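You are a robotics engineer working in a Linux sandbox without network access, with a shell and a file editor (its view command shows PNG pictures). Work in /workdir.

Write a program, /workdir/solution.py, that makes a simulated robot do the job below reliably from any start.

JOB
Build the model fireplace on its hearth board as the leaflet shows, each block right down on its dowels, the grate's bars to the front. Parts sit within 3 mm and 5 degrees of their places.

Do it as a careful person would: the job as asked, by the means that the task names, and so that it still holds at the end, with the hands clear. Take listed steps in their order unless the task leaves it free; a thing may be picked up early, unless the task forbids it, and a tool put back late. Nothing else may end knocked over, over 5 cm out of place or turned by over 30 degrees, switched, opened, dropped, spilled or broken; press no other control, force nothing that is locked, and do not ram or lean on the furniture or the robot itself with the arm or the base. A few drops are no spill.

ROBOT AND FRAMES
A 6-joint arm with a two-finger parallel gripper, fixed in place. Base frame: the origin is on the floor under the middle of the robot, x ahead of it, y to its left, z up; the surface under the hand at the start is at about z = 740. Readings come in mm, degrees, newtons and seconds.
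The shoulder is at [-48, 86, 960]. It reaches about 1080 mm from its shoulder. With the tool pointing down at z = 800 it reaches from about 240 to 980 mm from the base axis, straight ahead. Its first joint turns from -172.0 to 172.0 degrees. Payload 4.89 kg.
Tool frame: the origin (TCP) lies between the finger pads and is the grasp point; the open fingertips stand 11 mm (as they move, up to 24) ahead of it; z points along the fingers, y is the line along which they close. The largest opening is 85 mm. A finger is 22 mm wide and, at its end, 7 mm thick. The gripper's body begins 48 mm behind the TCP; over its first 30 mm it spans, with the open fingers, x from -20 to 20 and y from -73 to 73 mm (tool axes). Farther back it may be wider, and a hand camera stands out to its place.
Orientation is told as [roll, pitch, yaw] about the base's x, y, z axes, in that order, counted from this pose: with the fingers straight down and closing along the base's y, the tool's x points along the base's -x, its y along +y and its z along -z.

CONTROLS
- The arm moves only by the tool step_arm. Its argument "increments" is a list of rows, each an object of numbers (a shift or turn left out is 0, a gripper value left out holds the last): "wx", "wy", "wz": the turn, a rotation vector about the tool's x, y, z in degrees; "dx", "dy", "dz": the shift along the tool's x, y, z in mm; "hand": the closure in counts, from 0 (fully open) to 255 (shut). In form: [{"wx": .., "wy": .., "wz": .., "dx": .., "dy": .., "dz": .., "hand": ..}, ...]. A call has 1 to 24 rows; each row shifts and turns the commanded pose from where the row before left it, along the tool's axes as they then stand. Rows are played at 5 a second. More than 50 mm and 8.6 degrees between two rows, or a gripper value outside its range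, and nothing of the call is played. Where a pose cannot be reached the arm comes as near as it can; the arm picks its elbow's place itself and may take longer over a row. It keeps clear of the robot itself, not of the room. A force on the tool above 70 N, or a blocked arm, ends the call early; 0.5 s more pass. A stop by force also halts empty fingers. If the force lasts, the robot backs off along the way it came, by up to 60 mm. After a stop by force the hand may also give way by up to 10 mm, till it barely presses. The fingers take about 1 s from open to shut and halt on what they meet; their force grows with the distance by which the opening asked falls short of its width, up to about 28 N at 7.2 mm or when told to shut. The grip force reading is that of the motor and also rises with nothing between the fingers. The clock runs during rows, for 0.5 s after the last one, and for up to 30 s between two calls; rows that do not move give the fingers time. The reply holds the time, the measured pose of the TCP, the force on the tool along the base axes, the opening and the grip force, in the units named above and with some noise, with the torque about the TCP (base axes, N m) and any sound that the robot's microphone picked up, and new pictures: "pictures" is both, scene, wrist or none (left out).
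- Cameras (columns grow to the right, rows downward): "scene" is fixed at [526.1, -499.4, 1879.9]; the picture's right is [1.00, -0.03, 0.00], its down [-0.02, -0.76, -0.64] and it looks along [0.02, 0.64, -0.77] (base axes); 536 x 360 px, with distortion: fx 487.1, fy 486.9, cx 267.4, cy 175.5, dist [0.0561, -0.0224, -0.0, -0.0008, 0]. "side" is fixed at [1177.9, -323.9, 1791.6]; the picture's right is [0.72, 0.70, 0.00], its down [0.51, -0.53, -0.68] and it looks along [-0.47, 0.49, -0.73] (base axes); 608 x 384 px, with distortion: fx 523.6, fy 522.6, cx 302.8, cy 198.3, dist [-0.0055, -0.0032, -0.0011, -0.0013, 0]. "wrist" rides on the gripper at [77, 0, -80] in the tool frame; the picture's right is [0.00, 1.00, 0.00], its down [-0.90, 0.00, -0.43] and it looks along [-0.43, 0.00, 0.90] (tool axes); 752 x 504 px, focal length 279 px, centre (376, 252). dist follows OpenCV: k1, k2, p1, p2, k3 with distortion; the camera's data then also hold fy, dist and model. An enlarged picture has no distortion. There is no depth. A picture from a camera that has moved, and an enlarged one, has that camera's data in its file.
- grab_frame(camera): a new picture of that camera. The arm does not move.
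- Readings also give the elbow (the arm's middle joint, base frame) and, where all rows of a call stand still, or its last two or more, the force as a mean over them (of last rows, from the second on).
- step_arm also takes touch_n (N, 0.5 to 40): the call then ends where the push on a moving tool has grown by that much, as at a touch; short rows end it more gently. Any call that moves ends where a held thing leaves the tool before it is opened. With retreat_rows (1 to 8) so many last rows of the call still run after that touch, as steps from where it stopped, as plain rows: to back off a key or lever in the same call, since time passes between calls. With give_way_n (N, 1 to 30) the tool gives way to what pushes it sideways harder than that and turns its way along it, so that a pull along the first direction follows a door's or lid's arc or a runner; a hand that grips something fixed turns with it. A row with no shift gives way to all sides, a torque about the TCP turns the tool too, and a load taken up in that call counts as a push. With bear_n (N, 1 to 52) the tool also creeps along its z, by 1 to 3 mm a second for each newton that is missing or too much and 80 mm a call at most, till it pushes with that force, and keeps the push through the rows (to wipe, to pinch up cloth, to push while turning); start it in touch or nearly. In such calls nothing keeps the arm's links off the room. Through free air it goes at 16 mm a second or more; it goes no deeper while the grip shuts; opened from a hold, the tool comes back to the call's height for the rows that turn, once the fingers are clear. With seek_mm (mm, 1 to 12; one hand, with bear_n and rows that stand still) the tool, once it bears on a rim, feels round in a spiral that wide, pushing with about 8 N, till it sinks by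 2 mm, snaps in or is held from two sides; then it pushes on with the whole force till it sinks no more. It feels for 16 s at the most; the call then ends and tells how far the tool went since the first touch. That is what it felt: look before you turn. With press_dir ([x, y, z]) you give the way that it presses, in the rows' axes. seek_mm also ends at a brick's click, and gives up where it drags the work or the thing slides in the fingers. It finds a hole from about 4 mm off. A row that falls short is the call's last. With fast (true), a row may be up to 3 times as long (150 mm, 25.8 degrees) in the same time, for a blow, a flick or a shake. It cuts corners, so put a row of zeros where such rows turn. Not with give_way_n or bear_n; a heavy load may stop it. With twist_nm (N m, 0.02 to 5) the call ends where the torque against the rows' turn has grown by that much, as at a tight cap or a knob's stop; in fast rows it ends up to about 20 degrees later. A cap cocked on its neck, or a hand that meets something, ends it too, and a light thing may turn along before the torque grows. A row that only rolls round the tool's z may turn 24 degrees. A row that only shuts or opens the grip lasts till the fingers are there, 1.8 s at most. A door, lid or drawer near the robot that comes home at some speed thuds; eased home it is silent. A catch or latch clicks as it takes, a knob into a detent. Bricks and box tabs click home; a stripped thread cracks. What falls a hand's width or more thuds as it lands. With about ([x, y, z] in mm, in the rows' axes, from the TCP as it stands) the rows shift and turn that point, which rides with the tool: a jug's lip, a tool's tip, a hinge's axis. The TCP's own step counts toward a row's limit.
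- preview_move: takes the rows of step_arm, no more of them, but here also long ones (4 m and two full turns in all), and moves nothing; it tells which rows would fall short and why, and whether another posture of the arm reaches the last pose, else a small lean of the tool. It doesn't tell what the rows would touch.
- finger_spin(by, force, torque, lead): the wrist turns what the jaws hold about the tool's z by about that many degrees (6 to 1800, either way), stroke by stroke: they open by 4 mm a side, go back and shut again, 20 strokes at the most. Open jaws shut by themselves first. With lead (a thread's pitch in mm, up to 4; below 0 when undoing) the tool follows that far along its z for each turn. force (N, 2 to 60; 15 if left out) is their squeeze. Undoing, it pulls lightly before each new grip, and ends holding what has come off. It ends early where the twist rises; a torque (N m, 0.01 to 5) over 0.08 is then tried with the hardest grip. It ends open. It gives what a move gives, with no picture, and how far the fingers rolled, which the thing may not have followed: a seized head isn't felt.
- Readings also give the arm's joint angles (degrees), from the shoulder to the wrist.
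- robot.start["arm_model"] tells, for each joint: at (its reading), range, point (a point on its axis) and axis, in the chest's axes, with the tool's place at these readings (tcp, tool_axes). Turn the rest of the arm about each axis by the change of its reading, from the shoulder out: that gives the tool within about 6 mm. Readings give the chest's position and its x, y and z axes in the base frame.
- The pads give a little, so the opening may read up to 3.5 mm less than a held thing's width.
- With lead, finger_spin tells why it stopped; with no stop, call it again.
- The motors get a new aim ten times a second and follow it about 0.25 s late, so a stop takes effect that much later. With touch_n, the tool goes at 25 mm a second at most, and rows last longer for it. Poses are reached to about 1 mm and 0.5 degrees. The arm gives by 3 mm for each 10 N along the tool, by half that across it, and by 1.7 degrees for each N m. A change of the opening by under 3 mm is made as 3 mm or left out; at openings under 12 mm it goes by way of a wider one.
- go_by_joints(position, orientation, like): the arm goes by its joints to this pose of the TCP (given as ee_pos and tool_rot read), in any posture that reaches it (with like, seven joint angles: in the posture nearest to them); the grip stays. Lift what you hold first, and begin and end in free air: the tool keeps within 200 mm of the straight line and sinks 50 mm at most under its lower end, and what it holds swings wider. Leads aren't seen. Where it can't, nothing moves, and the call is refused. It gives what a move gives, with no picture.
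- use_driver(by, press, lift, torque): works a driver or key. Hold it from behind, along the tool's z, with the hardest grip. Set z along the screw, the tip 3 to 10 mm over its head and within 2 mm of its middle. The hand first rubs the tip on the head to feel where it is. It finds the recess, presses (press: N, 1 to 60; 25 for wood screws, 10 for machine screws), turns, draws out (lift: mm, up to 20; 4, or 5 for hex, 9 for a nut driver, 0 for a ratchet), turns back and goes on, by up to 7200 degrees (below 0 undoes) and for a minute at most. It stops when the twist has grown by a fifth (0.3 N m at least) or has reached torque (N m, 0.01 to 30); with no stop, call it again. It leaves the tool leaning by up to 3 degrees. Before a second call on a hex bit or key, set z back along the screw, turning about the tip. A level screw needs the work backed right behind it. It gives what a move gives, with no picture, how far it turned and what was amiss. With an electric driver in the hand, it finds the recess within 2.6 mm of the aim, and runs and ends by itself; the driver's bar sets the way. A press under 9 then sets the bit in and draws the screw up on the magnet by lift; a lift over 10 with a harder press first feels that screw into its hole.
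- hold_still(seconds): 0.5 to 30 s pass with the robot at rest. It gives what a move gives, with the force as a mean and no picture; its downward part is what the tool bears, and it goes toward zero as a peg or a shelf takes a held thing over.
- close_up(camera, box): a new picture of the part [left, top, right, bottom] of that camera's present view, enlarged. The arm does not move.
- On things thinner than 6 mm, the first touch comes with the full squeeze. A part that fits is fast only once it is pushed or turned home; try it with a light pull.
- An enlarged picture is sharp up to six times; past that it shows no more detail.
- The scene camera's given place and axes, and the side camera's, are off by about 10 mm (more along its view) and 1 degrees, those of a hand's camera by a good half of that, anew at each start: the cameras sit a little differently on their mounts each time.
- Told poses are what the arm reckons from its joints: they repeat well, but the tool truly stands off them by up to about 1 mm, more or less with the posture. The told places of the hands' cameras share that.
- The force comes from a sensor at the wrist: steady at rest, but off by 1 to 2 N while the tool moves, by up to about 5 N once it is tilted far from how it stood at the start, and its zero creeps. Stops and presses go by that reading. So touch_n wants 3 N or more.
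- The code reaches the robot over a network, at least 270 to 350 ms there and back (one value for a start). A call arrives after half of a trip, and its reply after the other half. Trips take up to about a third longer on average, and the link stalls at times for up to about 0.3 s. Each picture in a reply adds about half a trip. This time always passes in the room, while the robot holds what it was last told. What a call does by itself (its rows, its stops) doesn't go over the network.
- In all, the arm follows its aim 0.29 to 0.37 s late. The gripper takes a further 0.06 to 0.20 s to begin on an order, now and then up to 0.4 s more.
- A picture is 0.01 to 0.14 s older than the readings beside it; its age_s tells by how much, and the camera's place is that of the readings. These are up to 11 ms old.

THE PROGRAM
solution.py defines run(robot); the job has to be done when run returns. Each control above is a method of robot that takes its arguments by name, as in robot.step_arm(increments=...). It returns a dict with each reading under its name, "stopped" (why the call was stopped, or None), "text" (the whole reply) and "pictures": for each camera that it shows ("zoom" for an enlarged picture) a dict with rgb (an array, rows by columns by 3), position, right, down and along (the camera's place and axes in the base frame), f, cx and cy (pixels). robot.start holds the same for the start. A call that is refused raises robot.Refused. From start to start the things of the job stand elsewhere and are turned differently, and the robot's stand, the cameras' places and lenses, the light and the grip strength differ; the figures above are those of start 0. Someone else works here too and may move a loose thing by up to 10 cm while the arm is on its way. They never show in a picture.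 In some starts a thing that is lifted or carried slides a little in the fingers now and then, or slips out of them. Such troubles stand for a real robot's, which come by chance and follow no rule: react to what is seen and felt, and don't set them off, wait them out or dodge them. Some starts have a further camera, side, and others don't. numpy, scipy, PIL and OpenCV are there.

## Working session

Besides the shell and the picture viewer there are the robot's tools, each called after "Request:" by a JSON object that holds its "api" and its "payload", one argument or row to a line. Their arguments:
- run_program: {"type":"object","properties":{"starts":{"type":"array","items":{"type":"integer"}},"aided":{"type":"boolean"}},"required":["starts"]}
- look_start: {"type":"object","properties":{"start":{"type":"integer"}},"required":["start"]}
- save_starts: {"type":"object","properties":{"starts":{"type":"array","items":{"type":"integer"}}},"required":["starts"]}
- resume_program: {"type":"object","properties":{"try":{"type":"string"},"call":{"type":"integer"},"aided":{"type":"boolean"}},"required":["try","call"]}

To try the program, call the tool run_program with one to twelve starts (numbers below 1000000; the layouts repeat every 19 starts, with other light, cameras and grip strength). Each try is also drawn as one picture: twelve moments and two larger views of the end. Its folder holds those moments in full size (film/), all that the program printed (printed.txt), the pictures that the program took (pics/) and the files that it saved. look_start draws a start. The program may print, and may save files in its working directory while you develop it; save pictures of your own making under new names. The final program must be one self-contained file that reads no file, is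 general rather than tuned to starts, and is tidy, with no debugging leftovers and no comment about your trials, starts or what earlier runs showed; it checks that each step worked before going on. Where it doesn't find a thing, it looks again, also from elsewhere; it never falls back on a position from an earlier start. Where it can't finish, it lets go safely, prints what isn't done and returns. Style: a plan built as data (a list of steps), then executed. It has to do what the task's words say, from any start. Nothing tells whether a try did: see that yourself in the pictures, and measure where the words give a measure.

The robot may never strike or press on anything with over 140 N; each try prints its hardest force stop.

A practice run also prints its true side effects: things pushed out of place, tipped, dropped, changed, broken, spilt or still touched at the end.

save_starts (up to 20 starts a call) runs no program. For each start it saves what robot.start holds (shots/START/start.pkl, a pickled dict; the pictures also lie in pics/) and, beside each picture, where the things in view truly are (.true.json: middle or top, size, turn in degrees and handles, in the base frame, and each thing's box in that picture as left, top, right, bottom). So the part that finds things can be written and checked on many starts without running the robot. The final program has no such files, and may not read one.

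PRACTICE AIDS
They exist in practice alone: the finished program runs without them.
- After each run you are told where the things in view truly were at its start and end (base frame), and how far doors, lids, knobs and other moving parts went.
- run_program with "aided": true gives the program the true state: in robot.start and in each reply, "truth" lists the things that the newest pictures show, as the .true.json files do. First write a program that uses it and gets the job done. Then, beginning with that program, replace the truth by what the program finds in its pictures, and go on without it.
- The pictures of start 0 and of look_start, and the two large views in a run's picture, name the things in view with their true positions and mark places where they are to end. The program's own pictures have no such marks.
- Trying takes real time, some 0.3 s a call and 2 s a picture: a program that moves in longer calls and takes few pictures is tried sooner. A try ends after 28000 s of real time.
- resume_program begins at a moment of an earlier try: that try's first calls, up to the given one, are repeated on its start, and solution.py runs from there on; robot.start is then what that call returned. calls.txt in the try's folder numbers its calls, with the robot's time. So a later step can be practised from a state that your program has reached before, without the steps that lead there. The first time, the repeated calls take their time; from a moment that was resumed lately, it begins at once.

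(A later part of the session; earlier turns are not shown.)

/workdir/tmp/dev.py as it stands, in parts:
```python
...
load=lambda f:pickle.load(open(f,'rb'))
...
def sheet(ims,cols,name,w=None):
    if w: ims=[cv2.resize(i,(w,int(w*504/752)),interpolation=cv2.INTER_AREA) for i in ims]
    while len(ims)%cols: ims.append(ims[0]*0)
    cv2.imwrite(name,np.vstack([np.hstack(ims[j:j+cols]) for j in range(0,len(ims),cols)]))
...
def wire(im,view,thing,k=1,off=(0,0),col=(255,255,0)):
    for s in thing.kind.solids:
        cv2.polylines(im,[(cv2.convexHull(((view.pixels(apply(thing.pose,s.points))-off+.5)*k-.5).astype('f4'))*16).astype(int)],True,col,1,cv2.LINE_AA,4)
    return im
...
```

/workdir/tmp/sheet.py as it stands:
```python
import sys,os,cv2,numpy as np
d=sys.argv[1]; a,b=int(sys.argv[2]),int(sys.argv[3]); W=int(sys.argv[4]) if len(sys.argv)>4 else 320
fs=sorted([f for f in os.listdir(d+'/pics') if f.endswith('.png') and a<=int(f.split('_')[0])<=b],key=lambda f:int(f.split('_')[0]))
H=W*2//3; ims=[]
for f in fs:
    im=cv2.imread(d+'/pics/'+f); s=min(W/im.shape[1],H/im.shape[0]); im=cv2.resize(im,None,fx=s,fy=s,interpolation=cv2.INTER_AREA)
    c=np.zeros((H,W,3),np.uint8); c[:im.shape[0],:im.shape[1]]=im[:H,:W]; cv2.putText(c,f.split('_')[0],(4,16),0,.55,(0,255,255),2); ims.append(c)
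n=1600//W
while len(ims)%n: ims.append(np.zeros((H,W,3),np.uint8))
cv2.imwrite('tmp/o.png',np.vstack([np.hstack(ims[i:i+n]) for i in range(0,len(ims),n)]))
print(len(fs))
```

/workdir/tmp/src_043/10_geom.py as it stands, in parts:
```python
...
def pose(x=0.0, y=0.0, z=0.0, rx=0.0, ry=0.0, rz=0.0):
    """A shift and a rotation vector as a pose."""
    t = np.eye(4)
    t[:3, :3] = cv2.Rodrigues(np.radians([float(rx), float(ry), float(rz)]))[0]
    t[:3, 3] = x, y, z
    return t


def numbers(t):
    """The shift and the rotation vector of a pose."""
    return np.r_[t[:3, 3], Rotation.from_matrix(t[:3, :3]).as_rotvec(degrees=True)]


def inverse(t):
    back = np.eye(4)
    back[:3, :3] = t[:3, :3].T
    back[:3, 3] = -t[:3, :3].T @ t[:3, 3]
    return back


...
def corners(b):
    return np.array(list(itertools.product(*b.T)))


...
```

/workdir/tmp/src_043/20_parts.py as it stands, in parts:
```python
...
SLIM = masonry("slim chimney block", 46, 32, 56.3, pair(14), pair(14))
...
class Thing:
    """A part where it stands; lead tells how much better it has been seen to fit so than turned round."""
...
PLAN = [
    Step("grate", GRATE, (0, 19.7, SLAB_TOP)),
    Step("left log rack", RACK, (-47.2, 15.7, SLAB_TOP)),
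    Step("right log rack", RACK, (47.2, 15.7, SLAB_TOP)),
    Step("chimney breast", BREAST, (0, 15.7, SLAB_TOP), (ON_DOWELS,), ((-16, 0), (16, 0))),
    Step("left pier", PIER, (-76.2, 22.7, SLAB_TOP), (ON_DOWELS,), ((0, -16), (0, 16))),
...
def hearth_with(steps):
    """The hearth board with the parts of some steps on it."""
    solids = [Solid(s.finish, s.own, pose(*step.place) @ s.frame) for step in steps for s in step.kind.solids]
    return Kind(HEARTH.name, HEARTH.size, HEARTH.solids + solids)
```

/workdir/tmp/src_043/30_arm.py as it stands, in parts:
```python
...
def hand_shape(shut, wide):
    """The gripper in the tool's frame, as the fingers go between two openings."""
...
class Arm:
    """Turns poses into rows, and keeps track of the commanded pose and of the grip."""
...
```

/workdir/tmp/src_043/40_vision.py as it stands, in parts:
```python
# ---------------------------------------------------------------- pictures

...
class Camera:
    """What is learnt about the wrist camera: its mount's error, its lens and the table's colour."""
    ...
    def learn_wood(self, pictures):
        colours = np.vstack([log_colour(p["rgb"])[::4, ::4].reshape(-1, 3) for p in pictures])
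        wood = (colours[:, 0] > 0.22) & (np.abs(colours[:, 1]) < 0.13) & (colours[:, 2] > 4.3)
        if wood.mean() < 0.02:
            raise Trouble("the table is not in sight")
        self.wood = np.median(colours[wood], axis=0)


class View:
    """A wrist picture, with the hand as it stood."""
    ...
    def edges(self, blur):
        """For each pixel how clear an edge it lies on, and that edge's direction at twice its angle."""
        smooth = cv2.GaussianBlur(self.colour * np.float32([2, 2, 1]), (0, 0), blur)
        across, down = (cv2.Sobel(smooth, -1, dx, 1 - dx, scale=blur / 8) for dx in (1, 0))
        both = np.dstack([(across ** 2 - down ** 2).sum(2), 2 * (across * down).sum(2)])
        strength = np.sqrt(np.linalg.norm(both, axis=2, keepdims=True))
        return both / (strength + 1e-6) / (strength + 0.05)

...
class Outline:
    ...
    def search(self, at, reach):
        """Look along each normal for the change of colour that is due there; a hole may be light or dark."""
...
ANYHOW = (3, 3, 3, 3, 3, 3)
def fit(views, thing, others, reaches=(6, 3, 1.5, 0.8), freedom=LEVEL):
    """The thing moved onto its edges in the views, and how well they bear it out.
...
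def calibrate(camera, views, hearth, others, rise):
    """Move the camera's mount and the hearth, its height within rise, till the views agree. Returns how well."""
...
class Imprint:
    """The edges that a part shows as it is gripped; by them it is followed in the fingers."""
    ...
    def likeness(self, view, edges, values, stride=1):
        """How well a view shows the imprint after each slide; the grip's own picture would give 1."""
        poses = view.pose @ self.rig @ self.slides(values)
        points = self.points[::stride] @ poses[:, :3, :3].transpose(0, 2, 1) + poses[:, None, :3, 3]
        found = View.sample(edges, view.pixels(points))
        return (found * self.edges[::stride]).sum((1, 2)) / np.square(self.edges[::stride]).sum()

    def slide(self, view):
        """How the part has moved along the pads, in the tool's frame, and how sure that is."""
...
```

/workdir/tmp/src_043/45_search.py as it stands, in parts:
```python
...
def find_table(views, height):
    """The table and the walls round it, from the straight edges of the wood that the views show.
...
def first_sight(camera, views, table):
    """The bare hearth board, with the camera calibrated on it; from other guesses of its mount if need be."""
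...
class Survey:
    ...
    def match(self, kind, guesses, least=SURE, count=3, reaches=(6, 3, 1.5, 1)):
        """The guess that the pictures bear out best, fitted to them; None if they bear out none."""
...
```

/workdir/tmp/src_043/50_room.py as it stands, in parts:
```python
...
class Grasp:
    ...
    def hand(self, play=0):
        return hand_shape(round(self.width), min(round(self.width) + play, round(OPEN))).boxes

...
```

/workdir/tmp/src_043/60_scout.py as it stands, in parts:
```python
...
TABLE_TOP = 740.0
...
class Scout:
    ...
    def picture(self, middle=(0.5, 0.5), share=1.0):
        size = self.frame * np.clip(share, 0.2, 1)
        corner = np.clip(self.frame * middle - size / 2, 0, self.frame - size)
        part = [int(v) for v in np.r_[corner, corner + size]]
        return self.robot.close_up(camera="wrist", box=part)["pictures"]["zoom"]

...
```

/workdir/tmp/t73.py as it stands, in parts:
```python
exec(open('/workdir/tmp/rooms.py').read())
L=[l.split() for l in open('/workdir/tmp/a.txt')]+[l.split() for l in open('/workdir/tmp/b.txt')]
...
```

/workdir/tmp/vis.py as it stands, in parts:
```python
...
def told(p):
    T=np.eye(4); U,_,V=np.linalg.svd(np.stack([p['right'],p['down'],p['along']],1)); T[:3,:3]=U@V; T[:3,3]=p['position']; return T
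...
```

```bash
cd /workdir && cat tmp/dev.py | head -60; cat > tmp/t80.py <<'E'
exec(open('/workdir/tmp/rooms.py').read())
import json,os
D='runs/043_start1015'
def pic(n):
    p=json.load(open(f'{D}/pics/{n:03d}_zoom.json')); p['rgb']=cv2.imread(f'{D}/pics/{n:03d}_zoom.png')[...,::-1].copy(); return p
ns=sorted(int(f.split('_')[0]) for f in os.listdir(D+'/pics') if f.endswith('zoom.png'))
st=load('shots/1015/start.pkl'); arm=Arm(type('R',(),dict(start=st)))
cam=Camera(); cam.learn_wood([pic(n) for n in ns[:3]])
rig=inverse(arm.at)@View(cam,st['pictures']['wrist']).told
def view(n,w):
    v=View(cam,pic(n)); v.hand=Thing(hand_shape(w,w),v.told@inverse(rig)); v.picture=pic(n); return v
wide=[view(n,85) for n in ns[:3]]; views=[view(n,0) for n in ns[3:11]]; close=[view(n,0) for n in ns[11:17]]
table,walls=find_table(wide,TABLE_TOP); hearth=first_sight(cam,wide+views,table); table,walls=find_table(views,TABLE_TOP)
print(calibrate(cam,wide+views+close,hearth,[table],3), numbers(hearth.pose))
v=view(400,64); part,s=fit([v],Thing(SLIM,pose(846,0,hearth.pose[2,3],rz=37)),[table]); print(s,numbers(part.pose))
g=view(404,46); gripped=inverse(g.hand.pose)@part.pose; print('gripped',numbers(gripped).round(1))
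imp=Imprint(g,part)
for n in (408,417):
    v=view(n,46); sl,sure=imp.slide(v); at=v.hand.pose@sl@gripped
    body=corners(SLIM.body); place=hearth.pose@pose(*PLAN[9].place)
    print(n,sure,numbers(sl).round(1),'held',numbers(inverse(place)@at).round(1),'unslid',numbers(inverse(place)@v.hand.pose@gripped).round(1), 'still',imp.likeness(v,v.edges(1.5),np.zeros((1,3))))
E
python3 tmp/t80.py
```

```text
import pickle,sys,glob,json,time
_src=''.join(open(f).read() for f in sorted(glob.glob('/workdir/src/[0-9]*.py')))
exec(compile(_src,'/workdir/tmp/_all.py','exec')); open('/workdir/tmp/_all.py','w').write(_src)
np.set_printoptions(precision=2,suppress=True,linewidth=170)
load=lambda f:pickle.load(open(f,'rb'))
KINDS={'hearth board':HEARTH,'log rack':RACK,'brick pier':PIER,'fire grate':GRATE,'chimney breast':BREAST,'brick wall panel':PANEL,'brick lintel':LINTEL,'wide chimney block':WIDE,'slim chimney block':SLIM,'chimney coping':COPING,'chimney pot':POT,'leaflet':LEAFLET}
def true_things(T):
    out=[]
    for t in T:
        if t['name'] in KINDS:
            p=pose(*t['centre'][:2],740,rz=t['yaw'])
            if t['name']=='chimney breast': p=p@pose(y=6.5)
            out.append(Thing(KINDS[t['name']],p))
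    return out
def overlay(rgb,view,thing,others=[],wire=False):
    im=np.ascontiguousarray(rgb[...,::-1]).copy(); S=lambda q:tuple((q*16).astype(int))
    if wire:
        for s in thing.kind.solids:
            cv2.polylines(im,[(cv2.convexHull(view.pixels(apply(thing.pose,s.points)).astype('f4'))*16).astype(int)],True,(255,255,0),1,cv2.LINE_AA,4)
    for o in outlines([view],thing,others,0.8):
        for q,f in zip(view.pixels(apply(thing.pose,o.points)),o.found): cv2.circle(im,S(q),24,(0,255,0) if f else (0,0,255),-1,cv2.LINE_AA,4)
    return im
def sheet(ims,cols,name,w=None):
    if w: ims=[cv2.resize(i,(w,int(w*504/752)),interpolation=cv2.INTER_AREA) for i in ims]
    while len(ims)%cols: ims.append(ims[0]*0)
    cv2.imwrite(name,np.vstack([np.hstack(ims[j:j+cols]) for j in range(0,len(ims),cols)]))
def camof(s):
    m,z,w=load('/workdir/tmp/cams.pkl')[s]; return Camera(m,z,w)
def wire(im,view,thing,k=1,off=(0,0),col=(255,255,0)):
    for s in thing.kind.solids:
        cv2.polylines(im,[(cv2.convexHull(((view.pixels(apply(thing.pose,s.points))-off+.5)*k-.5).astype('f4'))*16).astype(int)],True,col,1,cv2.LINE_AA,4)
    return im
def crop(p,view,thing,size=500,pad=1.3,draw=True,gamma=0.7):
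    px=view.pixels(thing.points); c=(px.min(0)+px.max(0))/2; r=np.ptp(px,axis=0).max()/2*pad; k=size/(2*r); off=c-r
    im=cv2.warpAffine(np.ascontiguousarray(p['rgb'][...,::-1]),np.array([[k,0,(-off[0]+.5)*k-.5],[0,k,(-off[1]+.5)*k-.5]]),(size,size),flags=cv2.INTER_CUBIC)
    im=(255*(im/255)**gamma).astype('u1')
    return wire(im,view,thing,k,off) if draw else im
ALLK={k.name:k for k in [HEARTH,GRATE,RACK,BREAST,PIER,PANEL,LINTEL,WIDE,SLIM,COPING,POT,LEAFLET,TAPE]}
def unpack(d):
    cam=Camera(d['mount'],d['zoom'],d['wood']); out=[]
    for p,(w,at) in d['views']:
        p['rgb']=cv2.imdecode(p['jpg'],1); v=View(cam,p,Thing(hand_shape(w,w),at)); v.picture=p; out.append(v)
    return out
_KIN=[]
def noted_room(d):
    if not _KIN: _KIN.append(Kinematics(load('/workdir/shots/0/start.pkl')))
    room=Room(_KIN[0])
    for n,p,size in d['things']:
        if n=='table': room.table,room.walls=[Thing(k,p) for k in furniture(*size[:2])]
        elif n=='hearth board': room.hearth=Thing(hearth_with([s for s in PLAN if s.name in d['done']]),p)
        elif n in("leaflet","glue bottle","tape roll"): room.fixtures.append(Thing(ALLK[n],p))
        elif n in ALLK: room.loose.append(Thing(ALLK[n],p))
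    if d['clutter']: room.fixtures.append(Thing(Kind('clutter',(0,0,0),[Solid('stone',o,f) for o,f in d['clutter']],margin=2.0),np.eye(4)))
    return room
def noted(f):
    """view, thing, others, dict from a note file"""
    d=load(f); v=unpack(d)[0]; room=noted_room(d); d['picture']=v.picture
    thing=Thing(room.hearth.kind if d['kind']=='hearth board' else ALLK[d['kind']],d['pose'])
    return v,thing,[t for t in room.things() if not(t.kind.name==thing.kind.name and apart(t.pose,thing.pose)[0]<12)],d
def cropfit(p,view,thing,others,size=500,pad=1.3,gamma=0.7,reach=0.8):
0.7861468584405753 [647.46 234.95 740.57   0.     0.   -63.07]
0.96 [846.53   0.16 740.57   0.     0.    37.24]
gripped [   0.2   -0.4   51.9 -127.5 -126.9    0. ]
408 0.5712693 [ 2.   0.  17.7  0.  -4.2  0. ] held [   1.2    2.1   32.3   -0.2    6.5 -179.6] unslid [   1.2    0.3   49.9   -0.2   -0.1 -179.7] still [0.14]
417 0.24529621 [ 1.8  0.  20.9  0.  -4.1  0. ] held [   0.7    0.1    6.1    0.1    0.4 -179.7] unslid [   0.7   -0.5   26.9    0.1   -6.1 -179.6] still [0.09]
```

```bash
cd /workdir && cat >> tmp/t80.py <<'E'
ims=[]
H=Thing(hearth_with(PLAN[:9]),hearth.pose)
for n in (404,408,409,417):
    v=view(n,46); im=np.ascontiguousarray(v.picture['rgb'][...,::-1]); im=(255*(im/255)**0.7).astype('u1')
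    best=max((fit([v],Thing(SLIM,v.hand.pose@pose(z=z)@gripped),[table,H],(3,1.5,.8),ANYHOW) for z in range(0,30,2)),key=lambda f:f[1])
    print(n,best[1],numbers(inverse(v.hand.pose)@best[0].pose@inverse(gripped)).round(1),numbers(inverse(place)@best[0].pose).round(1))
    if n==417: wire(im,v,Thing(SLIM,place),col=(0,0,255))
    wire(im,v,best[0]); ims.append(im)
sheet(ims,2,'tmp/o.png')
pickle.dump((cam.mount,cam.zoom,cam.wood,hearth.pose,gripped),open('tmp/t80.pkl','wb'))
E
python3 tmp/t80.py
```

```text
0.7861468584405753 [647.46 234.95 740.57   0.     0.   -63.07]
0.96 [846.53   0.16 740.57   0.     0.    37.24]
gripped [   0.2   -0.4   51.9 -127.5 -126.9    0. ]
408 0.5712693 [ 2.   0.  17.7  0.  -4.2  0. ] held [   1.2    2.1   32.3   -0.2    6.5 -179.6] unslid [   1.2    0.3   49.9   -0.2   -0.1 -179.7] still [0.14]
417 0.24529621 [ 1.8  0.  20.9  0.  -4.1  0. ] held [   0.7    0.1    6.1    0.1    0.4 -179.7] unslid [   0.7   -0.5   26.9    0.1   -6.1 -179.6] still [0.09]
404 0.8897058823529411 [ 0.3  0.6 -0.7 -0.1  0.3  0.6] [ 298.8   49.1 -184.6    0.3    0.2   99.7]
408 0.9230769230769231 [ 2.8  0.8 16.1  0.1 -4.6  0.7] [  0.4   1.7  33.9   0.   -7.1 179.5]
409 0.9393939393939394 [ 2.9  0.9 17.6  0.3 -5.   1.5] [  0.5   2.1  32.5  -0.3  -7.8 178.7]
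417 0.725 [ 2.2  0.7 22.3 -0.4 -7.5  0.3] [  -0.3    2.7    4.7   -0.5    5.7 -179.9]
```

View /workdir/tmp/o.png

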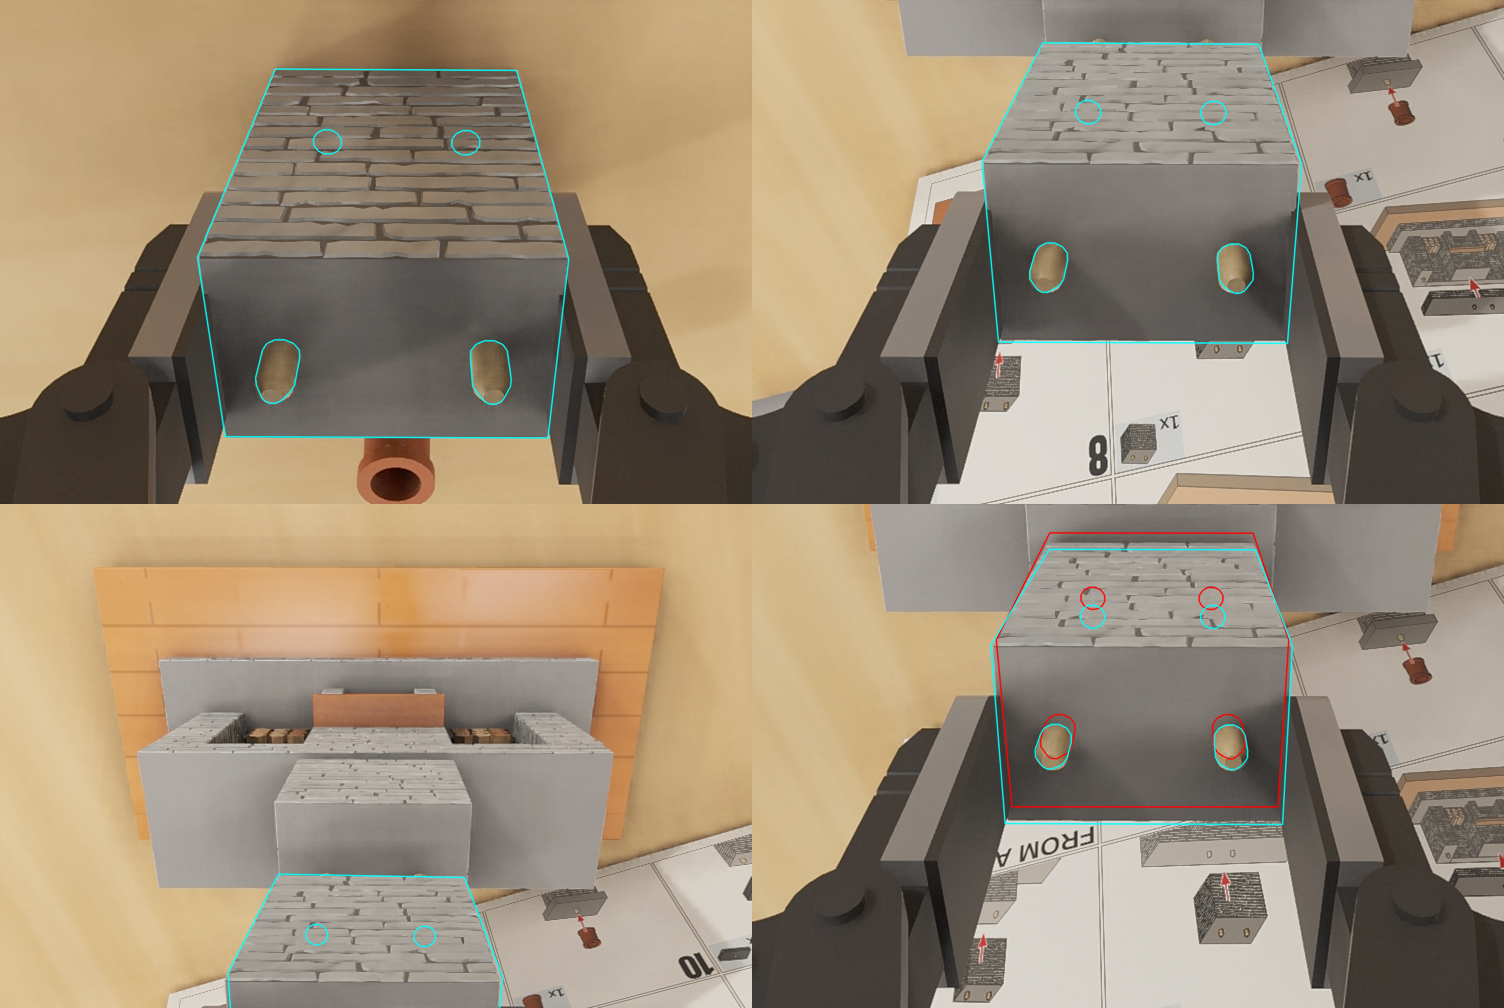

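```bash
cd /workdir; python3 tmp/sheet.py runs/043_start1021 330 392; python3 - <<'E'
import glob,re,ast
for f in sorted(glob.glob('/workdir/runs/0[2-4]*_start*/log.txt')):
    if int(f.split('/')[-2][:3])<27: continue
    L=open(f).read().split('\n'); cur=''; 
    for i,l in enumerate(L):
        m=re.search(r'== (.*?) \d',l)
        if m: cur=m[1]; shown=False
        m=re.match(r'\s*\d+ c(\d+) held\s+([\d.]+) (\[.*?\])',l)
        if m:
            v=ast.literal_eval(m[3])
            if (v[0]**2+v[2]**2)**.5>8 and not shown:
                shown=True
                nxt=[]
                for x in L[i+1:i+40]:
                    if '==' in x: break
                    if 'TROUBLE' in x: nxt.append(x.split('TROUBLE')[1][:50]); break
                    if ' held ' in x: nxt.append(re.search(r'held\s+([\d.]+ \[.*?\])',x)[1])
                    if 'placed' in x or 'stand' in x: nxt.append('OK'); break
                print(f.split('/')[-2],m[1],cur,m[2],v,nxt)
E
```

```text
22
028_start104 167 left pier 0.64 [-0.2, 0.0, 22.0, 0.0, 1.5, 0.0] ['0.68 [-0.2, 0.0, 22.0, 0.0, 1.4, 0.0]', 'OK']
031_start316 322 right log rack 0.29 [-9.3, 0.0, 8.0, 0.0, 13.4, 0.0] ['OK']
031_start316 411 right log rack 0.51 [-11.1, 0.0, 5.2, 0.0, -0.3, 0.0] ['OK']
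036_start343 265 right pier 0.27 [2.9, 0.0, 15.6, 0.0, -8.6, 0.0] [' stopped in row 1: the force on the tool changed b']
036_start345 801 slim chimney block 0.55 [0.2, 0.0, 21.4, 0.0, -0.2, 0.0] ['0.62 [0.1, 0.0, 21.3, 0.0, -0.5, 0.0]', 'OK']Traceback (most recent call last):
  File "<stdin>", line 17, in <module>
TypeError: 'NoneType' object is not subscriptable
```

View /workdir/tmp/o.png

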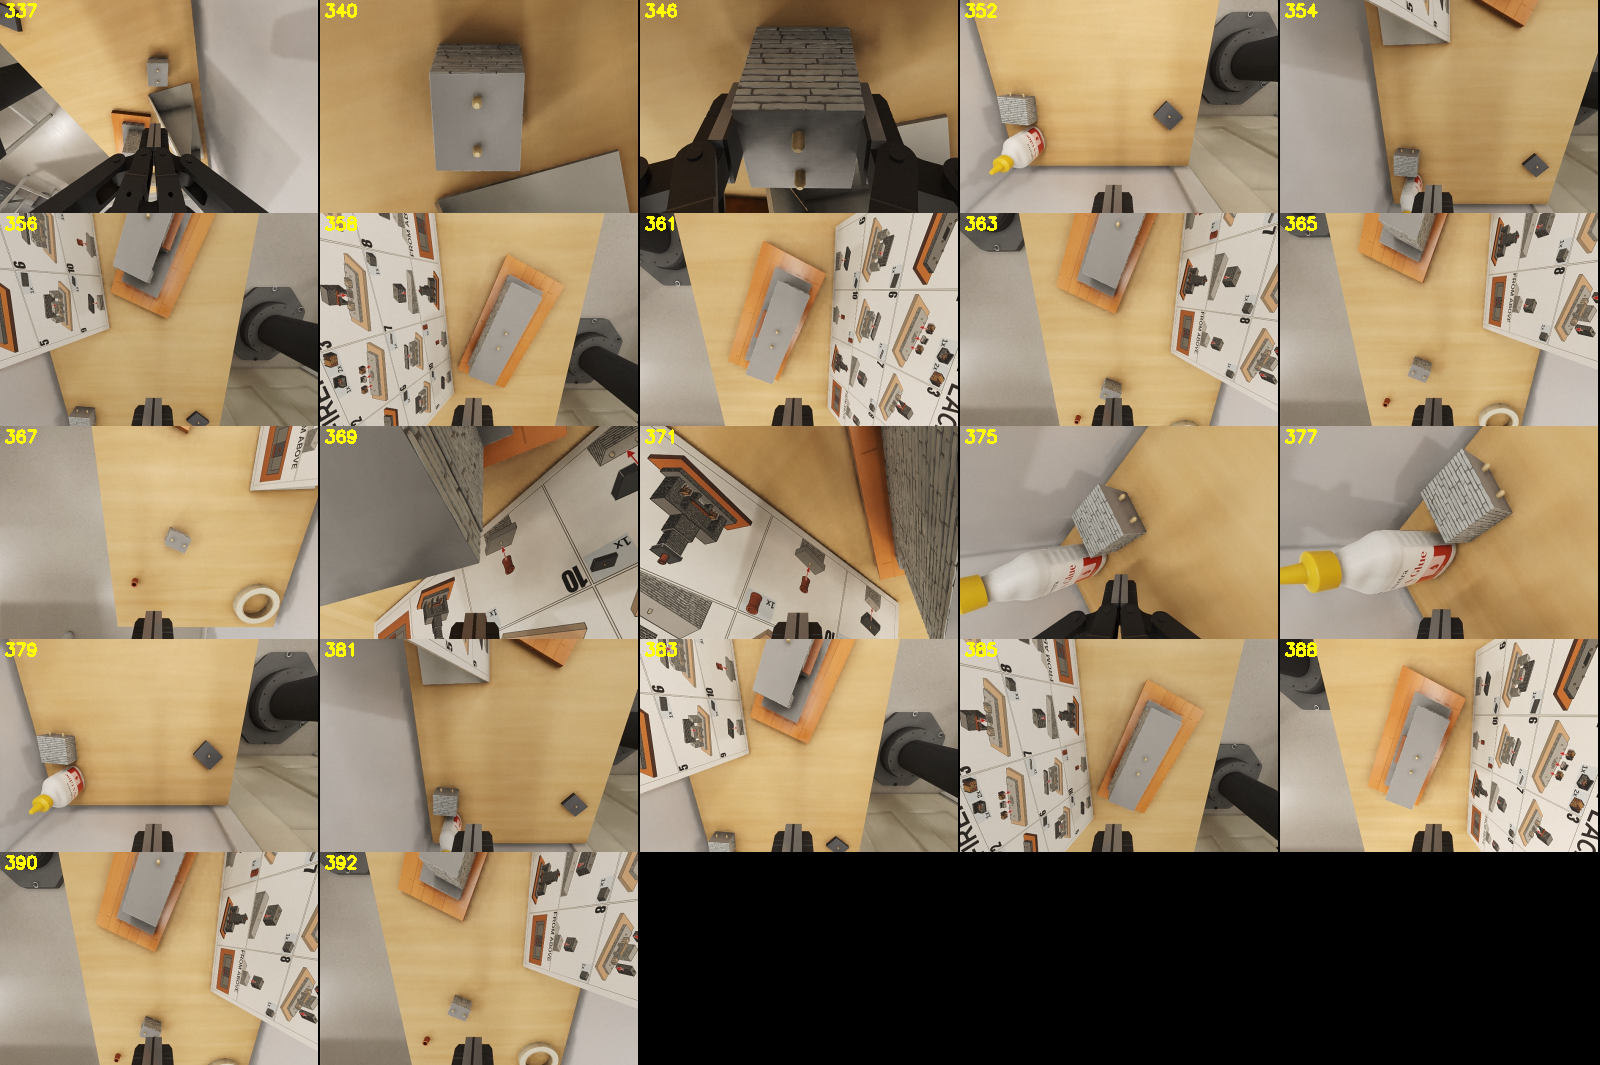

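```bash
cd /workdir && cat src/50_room.py
```

```text
# ---------------------------------------------------------------- ways through the room

OVER_LOOSE_PARTS = 125.0
CARRY_STEP = 25.0
WAYPOINTS = [(0.1, 0), (0.35, 0), (0.35, 0.5), (0.35, 1), (0.6, 0.6), (0.6, 1), (0.8, 1)]


class Room:
    """What is known to stand where, and the ways of the hand through it."""

    def __init__(self, kinematics):
        self.kinematics = kinematics
        self.table = self.walls = self.hearth = None
        self.fixtures, self.loose, self.barred = [], [], []
        self.caution = 1.0

    def changed(self, without, added=()):
        """The room as it would be with one loose part gone and others come."""
        room = copy.copy(self)
        room.loose = [t for t in self.loose if t is not without] + list(added)
        return room

    def things(self, *without):
        known = [self.table, self.walls, self.hearth] + self.fixtures + self.loose
        return [t for t in known if t is not None and t not in without]

    def obstacles(self, *without, berth=0.0):
        return Boxes.joined([t.boxes.grown(self.caution * t.kind.margin + berth * t.kind.berth)
                             for t in self.things(*without)])

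    def on_hearth(self, part):
        """Whether a loose part lies over the slab, or over what is built on it."""
        return part.boxes.lifts(SLAB.boxes.at(self.hearth.pose).grown(5)).max() > -np.inf

    def clearance(self, path, shape, obstacles):
        """The least room round the arm and a shape in the tool's frame, over some poses."""
        return Boxes.joined([self.kinematics.links(t) for t in path] + [shape.at(path)]).gap(obstacles)

    def is_free(self, at, shape, obstacles, margin=0.0):
        return self.kinematics.reaches(at) and self.clearance([at], shape, obstacles) > margin

    def is_barred(self, at):
        """Whether the hand has met something on its way to much the same pose."""
        return any(max(apart(at, other)) < 14 for other in self.barred)

    def hover(self, at, shape):
        """How far the tool has to rise from a pose to be free to travel; None if it can't."""
        boxes = Boxes.joined([self.kinematics.links(at), shape.at(at)])
        for berth in (1, 0.5):
            obstacles = self.obstacles(berth=berth)
            height = max(boxes.lifts(obstacles).max() + 2, 0) + 15 * (1 - berth)
            if height < 200 and self.is_free(raised(at, height), shape, obstacles):
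                return height
        return None

    def detours(self, a, b, floor):
        """Ways from a to b as lists of poses that keep over a height: low and straight ones first."""
        front = -self.table.pose[:3, 1]

        def lifted(t, height, back):
            inward = -unit(t[:3, 3] * [1, 1, 0])
            t = moved(t, front * back + [0, 0, max(height - t[2, 3], 0)])
            shifts = (moved(t, inward * pull) for pull in range(0, 200, 20))
            return next((s for s in shifts if self.kinematics.reaches(s)), t)

        def plumb(t):
            return tool_pose(t[:3, 3], tool_angles(t)[0])

        if min(a[2, 3], b[2, 3]) > floor or apart(a, b)[0] < 130:
            yield [b]
        level = max(a[2, 3], b[2, 3], floor)
        options = itertools.product((0, 30, 60, 100, 150, 210, 280), (0, 50, 110, 180))
        for up, back in sorted(options, key=lambda o: o[0] + 1.2 * o[1]):
            yield [lifted(a, level + up, 0), lifted(a, level + up, back),
                   lifted(b, level + up, back), lifted(b, level + up, 0), b]
            if back:
                yield [lifted(a, level + up, back), lifted(b, level + up, back), b]
            if max(a[2, 2], b[2, 2]) > -0.9:
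                yield [lifted(plumb(a), level + up, back), lifted(plumb(b), level + up, back), b]

    def route(self, a, b, shape):
        """A free path from a to b, high enough to pass a part that has been moved unseen; None if there is none."""
        for berth in (1, 0.5):
            obstacles = self.obstacles(berth=berth)
            least = min(0, *(self.clearance([t], shape, obstacles) for t in (a, b))) - 0.5
            for stops in self.detours(a, b, self.table.pose[2, 3] + OVER_LOOSE_PARTS):
                path = []
                for first, last in zip([a] + stops, stops):
                    leg = self.kinematics.sweep(first, last, step=35) if first is not last else []
                    if leg is None or self.clearance([first] + leg, shape, obstacles) < max(least, -15 * berth):
                        break
                    path += leg
                else:
                    return path
        return None

    @staticmethod
    def skims(ends, shape, obstacles):
        """Ways by one waypoint, each as low as the shape can pass, as rows for tool_poses."""
        share = np.linspace(0, 1, 16)[:, None]
        length = np.linalg.norm(ends[1, :2] - ends[0, :2])
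        ahead = unit(ends[1, :2] - ends[0, :2] + 1e-6)
        for (along, turned_by), aside in itertools.product(WAYPOINTS, range(-200, 201, 40)):
            via = np.r_[ends[0, :2] + along * length * ahead + aside * ahead[::-1] * [-1, 1],
                        (ends[0] + turned_by * (ends[1] - ends[0]))[2:]]
            stops = np.vstack([ends[0] + share * (via - ends[0]), via + share[1:] * (ends[1] - via)])
            lifts = shape.at(tool_poses(stops)).lifts(obstacles).reshape(len(stops), -1).max(1)
            needed = np.pad(stops[:, 2] + lifts + 2, 1, mode="edge")
            needed = np.max([needed[:-2], needed[1:-1], needed[2:]], axis=0)
            stops[:, 2] = np.maximum(needed, ends[:, 2].min() - 40)
            if stops[:, 2].max() < ends[:, 2].max() + 200:
                yield np.vstack([ends[0], stops, ends[1]])
                stops[len(share):, 2] = np.maximum(stops[len(share):, 2], ends[1, 2])
                yield np.vstack([ends[0], stops, ends[1]])

    def risk(self, stops, load):
        """What harm a part would do by falling, summed along a way."""
        middles = (stops[1:] + stops[:-1]) / 2
        boxes = load.at(tool_poses(middles))
        centres = boxes.poses[:, :3, 3].reshape(len(middles), -1, 3).mean(1)
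        harm = 1 + (centres[:, 2] - self.table.pose[2, 3]) / 40 + np.clip(70 - inside(self.table, centres), 0, 70) / 3
        others, hearth = self.loose + self.fixtures, [self.hearth]
        for things, within, weight in [(others, 12, 5), (others, 45, 1.5), (hearth, 12, 3), (hearth, 35, 1.5)]:
            if things:
                below = boxes.grown(within).lifts(Boxes.joined([t.boxes for t in things])) > -np.inf
                harm += weight * below.reshape(len(middles), -1).any(1)
        return harm @ self.kinematics.rows(stops, CARRY_STEP)

    def carry(self, a, b, hand, load):
        """A path for a held part that keeps low, and over the bare table where it can."""
        shape, ends = Boxes.joined([hand, load, CAMERA_HOUSING]), self.kinematics.span(a, b)
        ways = [(self.risk(stops, load) / berth ** 0.5, stops, berth) for berth in (1, 0.5)
                for stops in self.skims(ends, shape, self.obstacles(berth=berth))]
        for _, stops, berth in sorted(ways, key=lambda way: way[0]):
            path = self.kinematics.through(stops, CARRY_STEP)
            if path and self.clearance(path[1:], shape, self.obstacles(berth=0.4 * berth)) > 0:
                return path
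        return self.route(a, b, shape)


# ---------------------------------------------------------------- grasps

GRIP_PLAY, RELEASE_PLAY = 10, 7
WIDEST = 78.0
PAD = np.array([(x, 0, -z) for x in np.linspace(-10, 10, 9) for z in np.linspace(1, 25, 11)])
TILTS = [0] + [sign * tilt for tilt in (10, 20, 29, 37, 45, 53, 61) for sign in (1, -1)]
LEANS = [0] + [sign * lean for lean in (6, 11, 16, 21) for sign in (1, -1)]
MAKESHIFT = 12.0
DRAG = 8


@dataclass
class Grasp:
    """The tool's pose in a part's frame. If the hand leans as it grips, the part tips into line with it."""

    tool: np.ndarray
    width: float
    cost: float
    lean: float = 0.0

    @property
    def play(self):
        """How much wider than the part the fingers open to take it."""
        return GRIP_PLAY + round(abs(self.lean) / 3) if self.width else 0

    def hand(self, play=0):
        return hand_shape(round(self.width), min(round(self.width) + play, round(OPEN))).boxes

    def taking(self, part):
        return part.pose @ self.tool @ pose(z=11) @ pose(rx=self.lean) @ pose(z=-11)

    def stroke(self, part, target):
        """The shift of the fingertips that takes a part to a pose."""
        tip = apply(self.tool, [0, 0, tip_length(self.width)])
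        return apply(target, tip) - apply(part.pose, tip)


@dataclass
class Move:
    """How a part is taken, where it goes, how high the hand hovers at each end, and how hard it bears on it."""

    part: Thing
    grasp: Grasp
    target: np.ndarray
    lift: float
    drop: float
    cost: float
    press: float = 0.0


def pinches(part, axis, turn):
    """The ways to take a part across one of its axes; best with much pad on it and its end face in sight."""
    kind, at = part.kind, part.pose @ pose(rz=turn)
    width, across = kind.size[axis], at[:3, axis]
    if width > WIDEST or abs(across[2]) > 0.6:
        return
    frame = pose(*part.middle, rz=heading(across) - 90) @ pose(rx=np.degrees(np.arcsin(across[2])))
    half = apply(inverse(frame) @ at, corners(kind.body)).max(0)
    pitch, edge = (8, 9) if part.upright else (np.clip(half[0] / 4, 3, 8), -2)
    reach = max(int((half[0] - edge) // pitch), 0)
    lows = {max(2.2, 2 * half[2] - bite) - half[2] for bite in (26, 18, 12, 8)}
    leans = LEANS if half[2] > 3 * half[1] else [0]
    to_part, to_body = inverse(part.pose) @ frame, inverse(at) @ frame
    for side, tilt in itertools.product((0, 180), TILTS):
        slant = tool_pose((0, 0, 11 * abs(np.sin(np.radians(tilt)))), side, tilt)
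        for along, low in itertools.product(pitch * np.arange(-reach, reach + 1), lows):
            tip = moved(slant, [along, 0, low])
            pad = apply(to_body @ tip, PAD)
            touching = ((pad > kind.body[0]) & (pad < kind.body[1])).all(1)
            if touching.mean() > (0.18 if part.upright else 0.12):
                lever = abs(apply(tip, PAD[touching])[:, 0].mean())
                ahead = along * (-1 if side else 1)
                unseen = 0 if half[0] + ahead < 50 else 1 if half[0] - ahead < 95 else 1.5
                cost = touching.mean() ** -0.5 + lever / 25 + abs(tilt) / 20 + (tilt / 40) ** 2 + unseen
                for lean in leans:
                    yield Grasp(to_part @ tip @ pose(z=-tip_length(width)), width, cost + abs(lean) / 5, lean)


def by_dowels(part):
    """The ways to take the lintel by its two dowels, where the hand can't get across it."""
    for side, tilt in itertools.product((90, -90), TILTS):
        height = part.kind.size[2] + 0.4 + 11 * abs(np.sin(np.radians(tilt)))
        corner = 11 * np.sign(tilt) * np.cos(np.radians(tilt))
        tip = pose(rz=side) @ tool_pose((corner, 0, height), 0, tilt)
        yield Grasp(tip @ pose(z=-tip_length(33)), 33, MAKESHIFT + abs(tilt) / 20)


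def grasps(part):
    """The ways to take a part as it stands, the firmest first."""
    turns = (0, 30, 60) if part.kind.round and part.upright else (0,)
    found = [g for turn in turns for axis in range(3) for g in pinches(part, axis, turn)]
    if part.kind is LINTEL and part.upright:
        found += by_dowels(part)
    return sorted(found, key=lambda g: g.cost)


def hanging(kind, held):
    """Boxes round a part in the fingers, with room for it to slide down in them."""
    return kind.boxes.at([held, pose(z=min(kind.size[2] / 4, 12)) @ held])


def over_table(room, poses, hand):
    """Which of the tool's poses point down enough, and keep the hand off the table."""
    boxes = Boxes.joined([hand, CAMERA_HOUSING]).at(poses)
    lowest = boxes.poses[:, 2, 3] - (np.abs(boxes.poses[:, 2, :3]) * boxes.halves).sum(1)
    return (poses[:, 2, 2] < -0.45) & (lowest.reshape(len(poses), -1).min(1) > room.table.pose[2, 3] + 2)


def approach(room, part, at, grasp, play):
    """The cost and the height of a straight way down to a part; None if there is none."""
    hand = grasp.hand(play)
    if not over_table(room, at[None], hand)[0] or not room.kinematics.reaches(at) or room.is_barred(at):
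        return None
    obstacles = room.obstacles(room.table)
    if room.kinematics.links(at).gap(room.table.boxes) < 2 or room.clearance([at], hand, obstacles) < 1.2:
        return None
    laden = Boxes.joined([hand, hanging(part.kind, inverse(grasp.tool))])
    heights = [room.hover(at, laden), room.changed(None, [part]).hover(at, hand)]
    if None in heights:
        return None
    gap = room.clearance([raised(at, h) for h in np.arange(9, max(heights), 15)], hand, obstacles)
    return (5 / min(gap, 14), max(heights)) if gap >= 1.2 else None


def plan_move(room, part, targets, limit=np.inf):
    """The best way to take a part and put it at one of the targets, given with their costs."""
    best, rest = None, room.changed(part)
    ends = np.reshape([t for _, t in targets], (-1, 4, 4))
    for grasp in grasps(part) if targets else []:
        if grasp.cost + 0.7 >= (best.cost if best else limit):
            break
        at = grasp.taking(part)
        fingers = hand_shape(round(grasp.width) + 2, round(grasp.width) + GRIP_PLAY).boxes
        usable = list(itertools.compress(targets, over_table(room, ends @ grasp.tool, grasp.hand(RELEASE_PLAY))))
        way = [raised(part.pose @ grasp.tool, height) for height in (0, 10, 20, 30)]
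        if not usable or not room.kinematics.reaches(at) or fingers.at(way).gap(part.boxes) <= 0:
            continue
        pick = approach(rest, part, at, grasp, grasp.play)
        for extra, target in usable if pick else []:
            twist = np.ptp(room.kinematics.span(at, target @ grasp.tool)[:, 3]) / 400
            cost, least = grasp.cost + pick[0] + extra + twist, best.cost if best else limit
            put = cost + 0.35 < least and approach(rest, Thing(part.kind, target), target @ grasp.tool,
                                                   grasp, RELEASE_PLAY)
            if put and cost + put[0] < least:
                best = Move(part, grasp, target, pick[1], put[1], cost + put[0])
    return best


def turns_to_go(kind, at):
    """How many quarter turns in the fingers it takes to stand a part up."""
    if abs(at[2, 2]) > 0.7:
        return 0 if at[2, 2] > 0 else 2
    return 1 if kind.size[int(abs(at[2, 0]) > 0.7)] <= WIDEST else 2


def spots(room, part, rests, count=6):
    """Roomy places all over the table for a part to lie in given ways, with their costs; near ones first."""
    grid = apply(room.table.pose, [(x, y, 0) for x in range(-560, 561, 30) for y in range(-180, 181, 30)])
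    reach = np.linalg.norm(grid - room.kinematics.origin, axis=1)
    grid = grid[(reach > 430) & (reach < 850) & (inside(room.table, grid) > 70)]
    obstacles, found = room.obstacles(part, room.table), []
    brink = np.maximum(30 + 1.5 * max(part.kind.size) - inside(room.table, grid), 0)
    remote = np.linalg.norm(grid - part.middle, axis=1) / 250 + brink / 100
    for rest, turn in itertools.product(rests, range(-135, 181, 45)):
        targets = [moved(pose(rz=turn) @ rest, point) for point in grid]
        gaps = np.array([part.kind.boxes.at(t).gap(obstacles, 90) for t in targets])
        costs = remote + 30 / np.maximum(gaps, 1) + abs(turn) / 250
        costs[gaps < 20] = np.inf
        for _ in range(count):
            best = costs.argmin()
            if np.isfinite(costs[best]):
                found.append((costs[best], targets[best]))
            costs[np.linalg.norm(grid - grid[best], axis=1) < 100] = np.inf
    return sorted(found, key=lambda f: f[0])


def plan_next(room, part, places):
    """The move that brings a part to one of its places or, as it lies, a quarter turn nearer upright."""
    if part.upright:
        return plan_move(room, part, places, MAKESHIFT)
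    better = [rest for rest in part.kind.all_rests if np.abs(rest[2, :3]).max() > 0.999
              and turns_to_go(part.kind, rest) < max(turns_to_go(part.kind, part.pose), 1)]
    return plan_move(room, part, spots(room, part, better))


def plan_aside(room, part, places):
    """The move that takes a part out of the way, onto the table."""
    targets = [spot for spot in spots(room, part, lying(part.kind, part.pose)[:1])
               if apart(spot[1], part.pose)[0] > 90]
    return plan_next(room, part, []) or plan_move(room, part, targets)


def plan_shift(room, part, places):
    """The move that lays a part somewhere else, as it is, so that its next move can be made."""
    targets = spots(room, part, lying(part.kind, part.pose)[:1], 5)
    while move := plan_move(room, part, targets):
        there = Thing(part.kind, move.target)
        if plan_next(room.changed(part, [there]), there, places):
            return move
        targets = [(cost, target) for cost, target in targets if target is not move.target]
    return None


def slides(room, part, start, turns):
    """Where a part could slide to from a pose, at some angles to its length, and be easier to take; the best first."""
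    body, obstacles = Boxes.of(part.kind.body).grown(-2).at(start), room.obstacles(part, room.table)
    ring = np.array([apply(pose(rz=turn), [radius, 0, 0]) for radius in (12, 24, 36) for turn in range(0, 360, 30)])
    things = [thing.boxes for thing in room.things(part, room.table)]
    gaps = [min(body.gap(boxes), 0) for boxes in things]

    def is_free(shift):
        return all(body.at(pose(*shift)).gap(boxes) > gap - 1.5 for boxes, gap in zip(things, gaps))

    def cost(shift):
        middle = part.middle + shift
        blocked = body.at([pose(*point) for point in shift + ring]).lifts(obstacles) > 0
        remote = max(np.linalg.norm(middle - room.kinematics.origin) - 850, 70 - inside(room.table, middle), 0)
        fall = np.ptp(ground([room.table, room.hearth], [part.middle, middle + 6 * unit(shift)]))
        return blocked.mean() + (remote + fall) / 100 + np.linalg.norm(shift) / 20 / max(40, *part.kind.size)

    found = [np.zeros(3)] if apart(start, part.pose)[1] > 8 and not any(gaps) else []
    ways = [pose(rz=heading(start[:, 0]) + turn)[:3, 0] for turn in turns]
    ends = [min([np.zeros(3), *itertools.takewhile(is_free, np.outer(np.arange(10, 320, 10), way))], key=cost)
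            for way in ways]
    found += [shift for shift in sorted(ends, key=cost)[:6] if cost(shift) < cost(np.zeros(3)) - 0.03]
    tries = sum(np.linalg.norm(at[:3, 3] - part.middle) < max(part.kind.size) / 2 + 40 for at in room.barred)
    return [moved(start, shift) for shift in np.roll(found, -tries, axis=0)]


def touches(part, points):
    """The ways to set the shut fingertips at one of some points."""
    for tilt, point, back, yaw in itertools.product(TILTS[:9], points, (0, 6, 11), range(0, 360, 30)):
        tip = tool_pose(point, heading(part.pose[:, 0]) + yaw, tilt)
        at = raised(tip, 11 * abs(np.sin(np.radians(tilt)))) @ pose(x=back, z=-tip_length(0))
        yield Grasp(inverse(part.pose) @ at, 0, 0.0)


def plan_stroke(room, part, ways, targets, press):
    """The first of some ways to touch a part from which the hand is free to take it to one of the targets."""
    rest = room.changed(part)
    rest.caution = 0.0
    for grasp in ways if targets else []:
        at = grasp.taking(part)
        start = approach(rest, part, at, grasp, 0)
        for target in targets if start else []:
            stroke = grasp.stroke(part, target)
            paths = [room.kinematics.sweep(moved(at, stroke * [0, 0, sunk]), moved(at, stroke * [1, 1, sunk]), 10)
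                     for sunk in (0, 1)]
            if all(path and rest.clearance(path, grasp.hand(), rest.obstacles()) > 1.2 for path in paths):
                drop = rest.hover(paths[1][-1], grasp.hand())
                if drop is not None:
                    return Move(part, grasp, target, start[1], max(drop, 30), 0.0, press)
    return None


def plan_push(room, part, places):
    """The move that pushes a long part by its end, as it lies or leans, out from between other things."""
    length, *section = part.kind.size
    if length < WIDEST or abs(part.pose[2, 0]) > 0.3:
        return None
    across = part.pose[:3, 1 + np.argmax(section)] * max(section)
    for target in slides(room, part, part.pose, [end + aside for end in (0, 180) for aside in (0, 3, -3, 7, -7)]):
        ahead = unit((target - part.pose)[:3, 3])
        points = [part.middle - ahead * (length / 2 + 20) + share * across - [0, 0, 3]
                  for share in (0, 0.2, -0.2, 0.4, -0.4)]
        ways = (way for way in touches(part, points) if way.hand().at(way.taking(part)).gap(part.boxes) > 2
                and way.hand().at(moved(way.taking(part), 20 * ahead)).gap(part.boxes) < -4)
        if apart(target, part.pose)[0] > 40 and (move := plan_stroke(room, part, ways, [target], 0)):
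            return move
    return None


def plan_drag(room, part, places):
    """The move that draws a part, under the fingertips, away from what it lies or leans against."""
    kind, middle = part.kind, part.kind.body.mean(0)
    upward = max(np.vstack([np.diag(kind.size), -np.diag(kind.size)]) / 2,
                 key=lambda half: part.pose[2, :3] @ half / np.linalg.norm(half) ** 1.4)
    level = next((way for way in lying(kind, part.pose) if way[2, :3] @ unit(upward) > 0.9), None)
    if level is None:
        return None
    level = moved(level, [*apply(part.pose, middle - upward)[:2], part.points[:, 2].min()])
    face = [(0, size / 2 - 12, 12 - size / 2) if size > 60 and not up else (up,) for size, up in zip(kind.size, upward)]
    points = apply(part.pose, middle + list(itertools.product(*face)))
    ways = touches(part, points[np.abs(points[:, 2] - points[0, 2]) < 30])
    return plan_stroke(room, part, ways, slides(room, part, level, range(0, 360, 10)), DRAG)
```

```bash
cd /workdir && cat src/45_search.py | sed -n 1,400p | grep -n "clutter\|find_fixtures\|def \|class " ; sed -n '/def find_fixtures/,$p' src/45_search.py
```

```text
6:class Grid:
9:    def __init__(self, frame, length, depth, cell):
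14:    def lay(self, view, image, height=0.0, outside=0):
22:    def place(self, column, row, turn):
25:    def outline(self, mask):
32:    def rectangles(self, area, length, width, count, rim=np.inf, edges=None):
58:def blobs(mask, least):
65:def crowding(values):
70:def bounds(values):
75:def find_table(views, height):
83:    def rim(breadth):
100:def inside(table, points):
105:def ground(things, points):
111:def best_views(views, point, count):
117:def find_hearth(views, table, kind):
132:def first_sight(camera, views, table):
145:class Fall:
150:    def __init__(self, views, known, kind, place):
165:    def evidence(self, view):
172:        def like(finish):
181:    def sunk(self, points):
186:    def tried(self, poses):
206:    def likeliest(self, spread):
225:class Survey:
230:    def __init__(self, views, known, likely):
237:    def add(self, views):
244:    def unexplained(self, height):
248:    def layer(self, height, beside):
259:    def match(self, kind, guesses, least=SURE, count=3, reaches=(6, 3, 1.5, 1)):
271:    def guesses(self, kind):
278:    def locate(self, kind, place):
282:    def propose(self, kind, place):
299:    def stands_out(self, part, views):
304:    def find_fixtures(self):
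312:    def leftovers(self, views=2):
317:    def clutter(self):
328:        return [Thing(Kind("clutter", (0, 0, 0), solids), np.eye(4))] if solids else []
    def find_fixtures(self):
        """The roll of tape, and the leaflet by the front of its foot, as the table behind it can't be seen."""
        length, depth, _ = LEAFLET.size
        feet = [at @ pose(rz=180 * (at[:3, 1] @ self.table.pose[:3, 1] < 0)) @ pose(y=depth / 4)
                for at in self.grid.rectangles(np.float32(self.heights > 0), length, depth / 2, 3)]
        self.match(LEAFLET, feet, SURE, 8, (14, 8, 4))
        self.match(TAPE, self.guesses(TAPE), FAINT, 3, (14, 8, 4, 2))

    def leftovers(self, views=2):
        """The spots where at least so many views show something unknown."""
        unknown = np.uint8((self.heights > 0) & (self.unexplained(6) >= views))
        return blobs(cv2.morphologyEx(cv2.morphologyEx(unknown, cv2.MORPH_CLOSE, disc(3)), cv2.MORPH_OPEN, disc(5)), 30)

    def clutter(self):
        """Boxes round whatever else stands on the table; a small spot is low, or under a part its shadow."""
        solids, level = [], self.table.pose[2, 3]
        for blob in self.leftovers():
            at, size, _ = self.grid.outline(blob)
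            if size < 45 and ground(self.known[:1] + self.known[2:], [at[:3, 3]]) > level + 1:
                continue
            for low, high in [(0, 30), (30, 60), (60, 90), (90, 200)]:
                if low < 2 * size and (blob & (self.heights > low)).sum() > 20:
                    at, length, width = self.grid.outline(blob & (self.heights > low))
                    solids.append(Solid("stone", corners(block(length + 10, width + 10, high)), at))
        return [Thing(Kind("clutter", (0, 0, 0), solids), np.eye(4))] if solids else []
```

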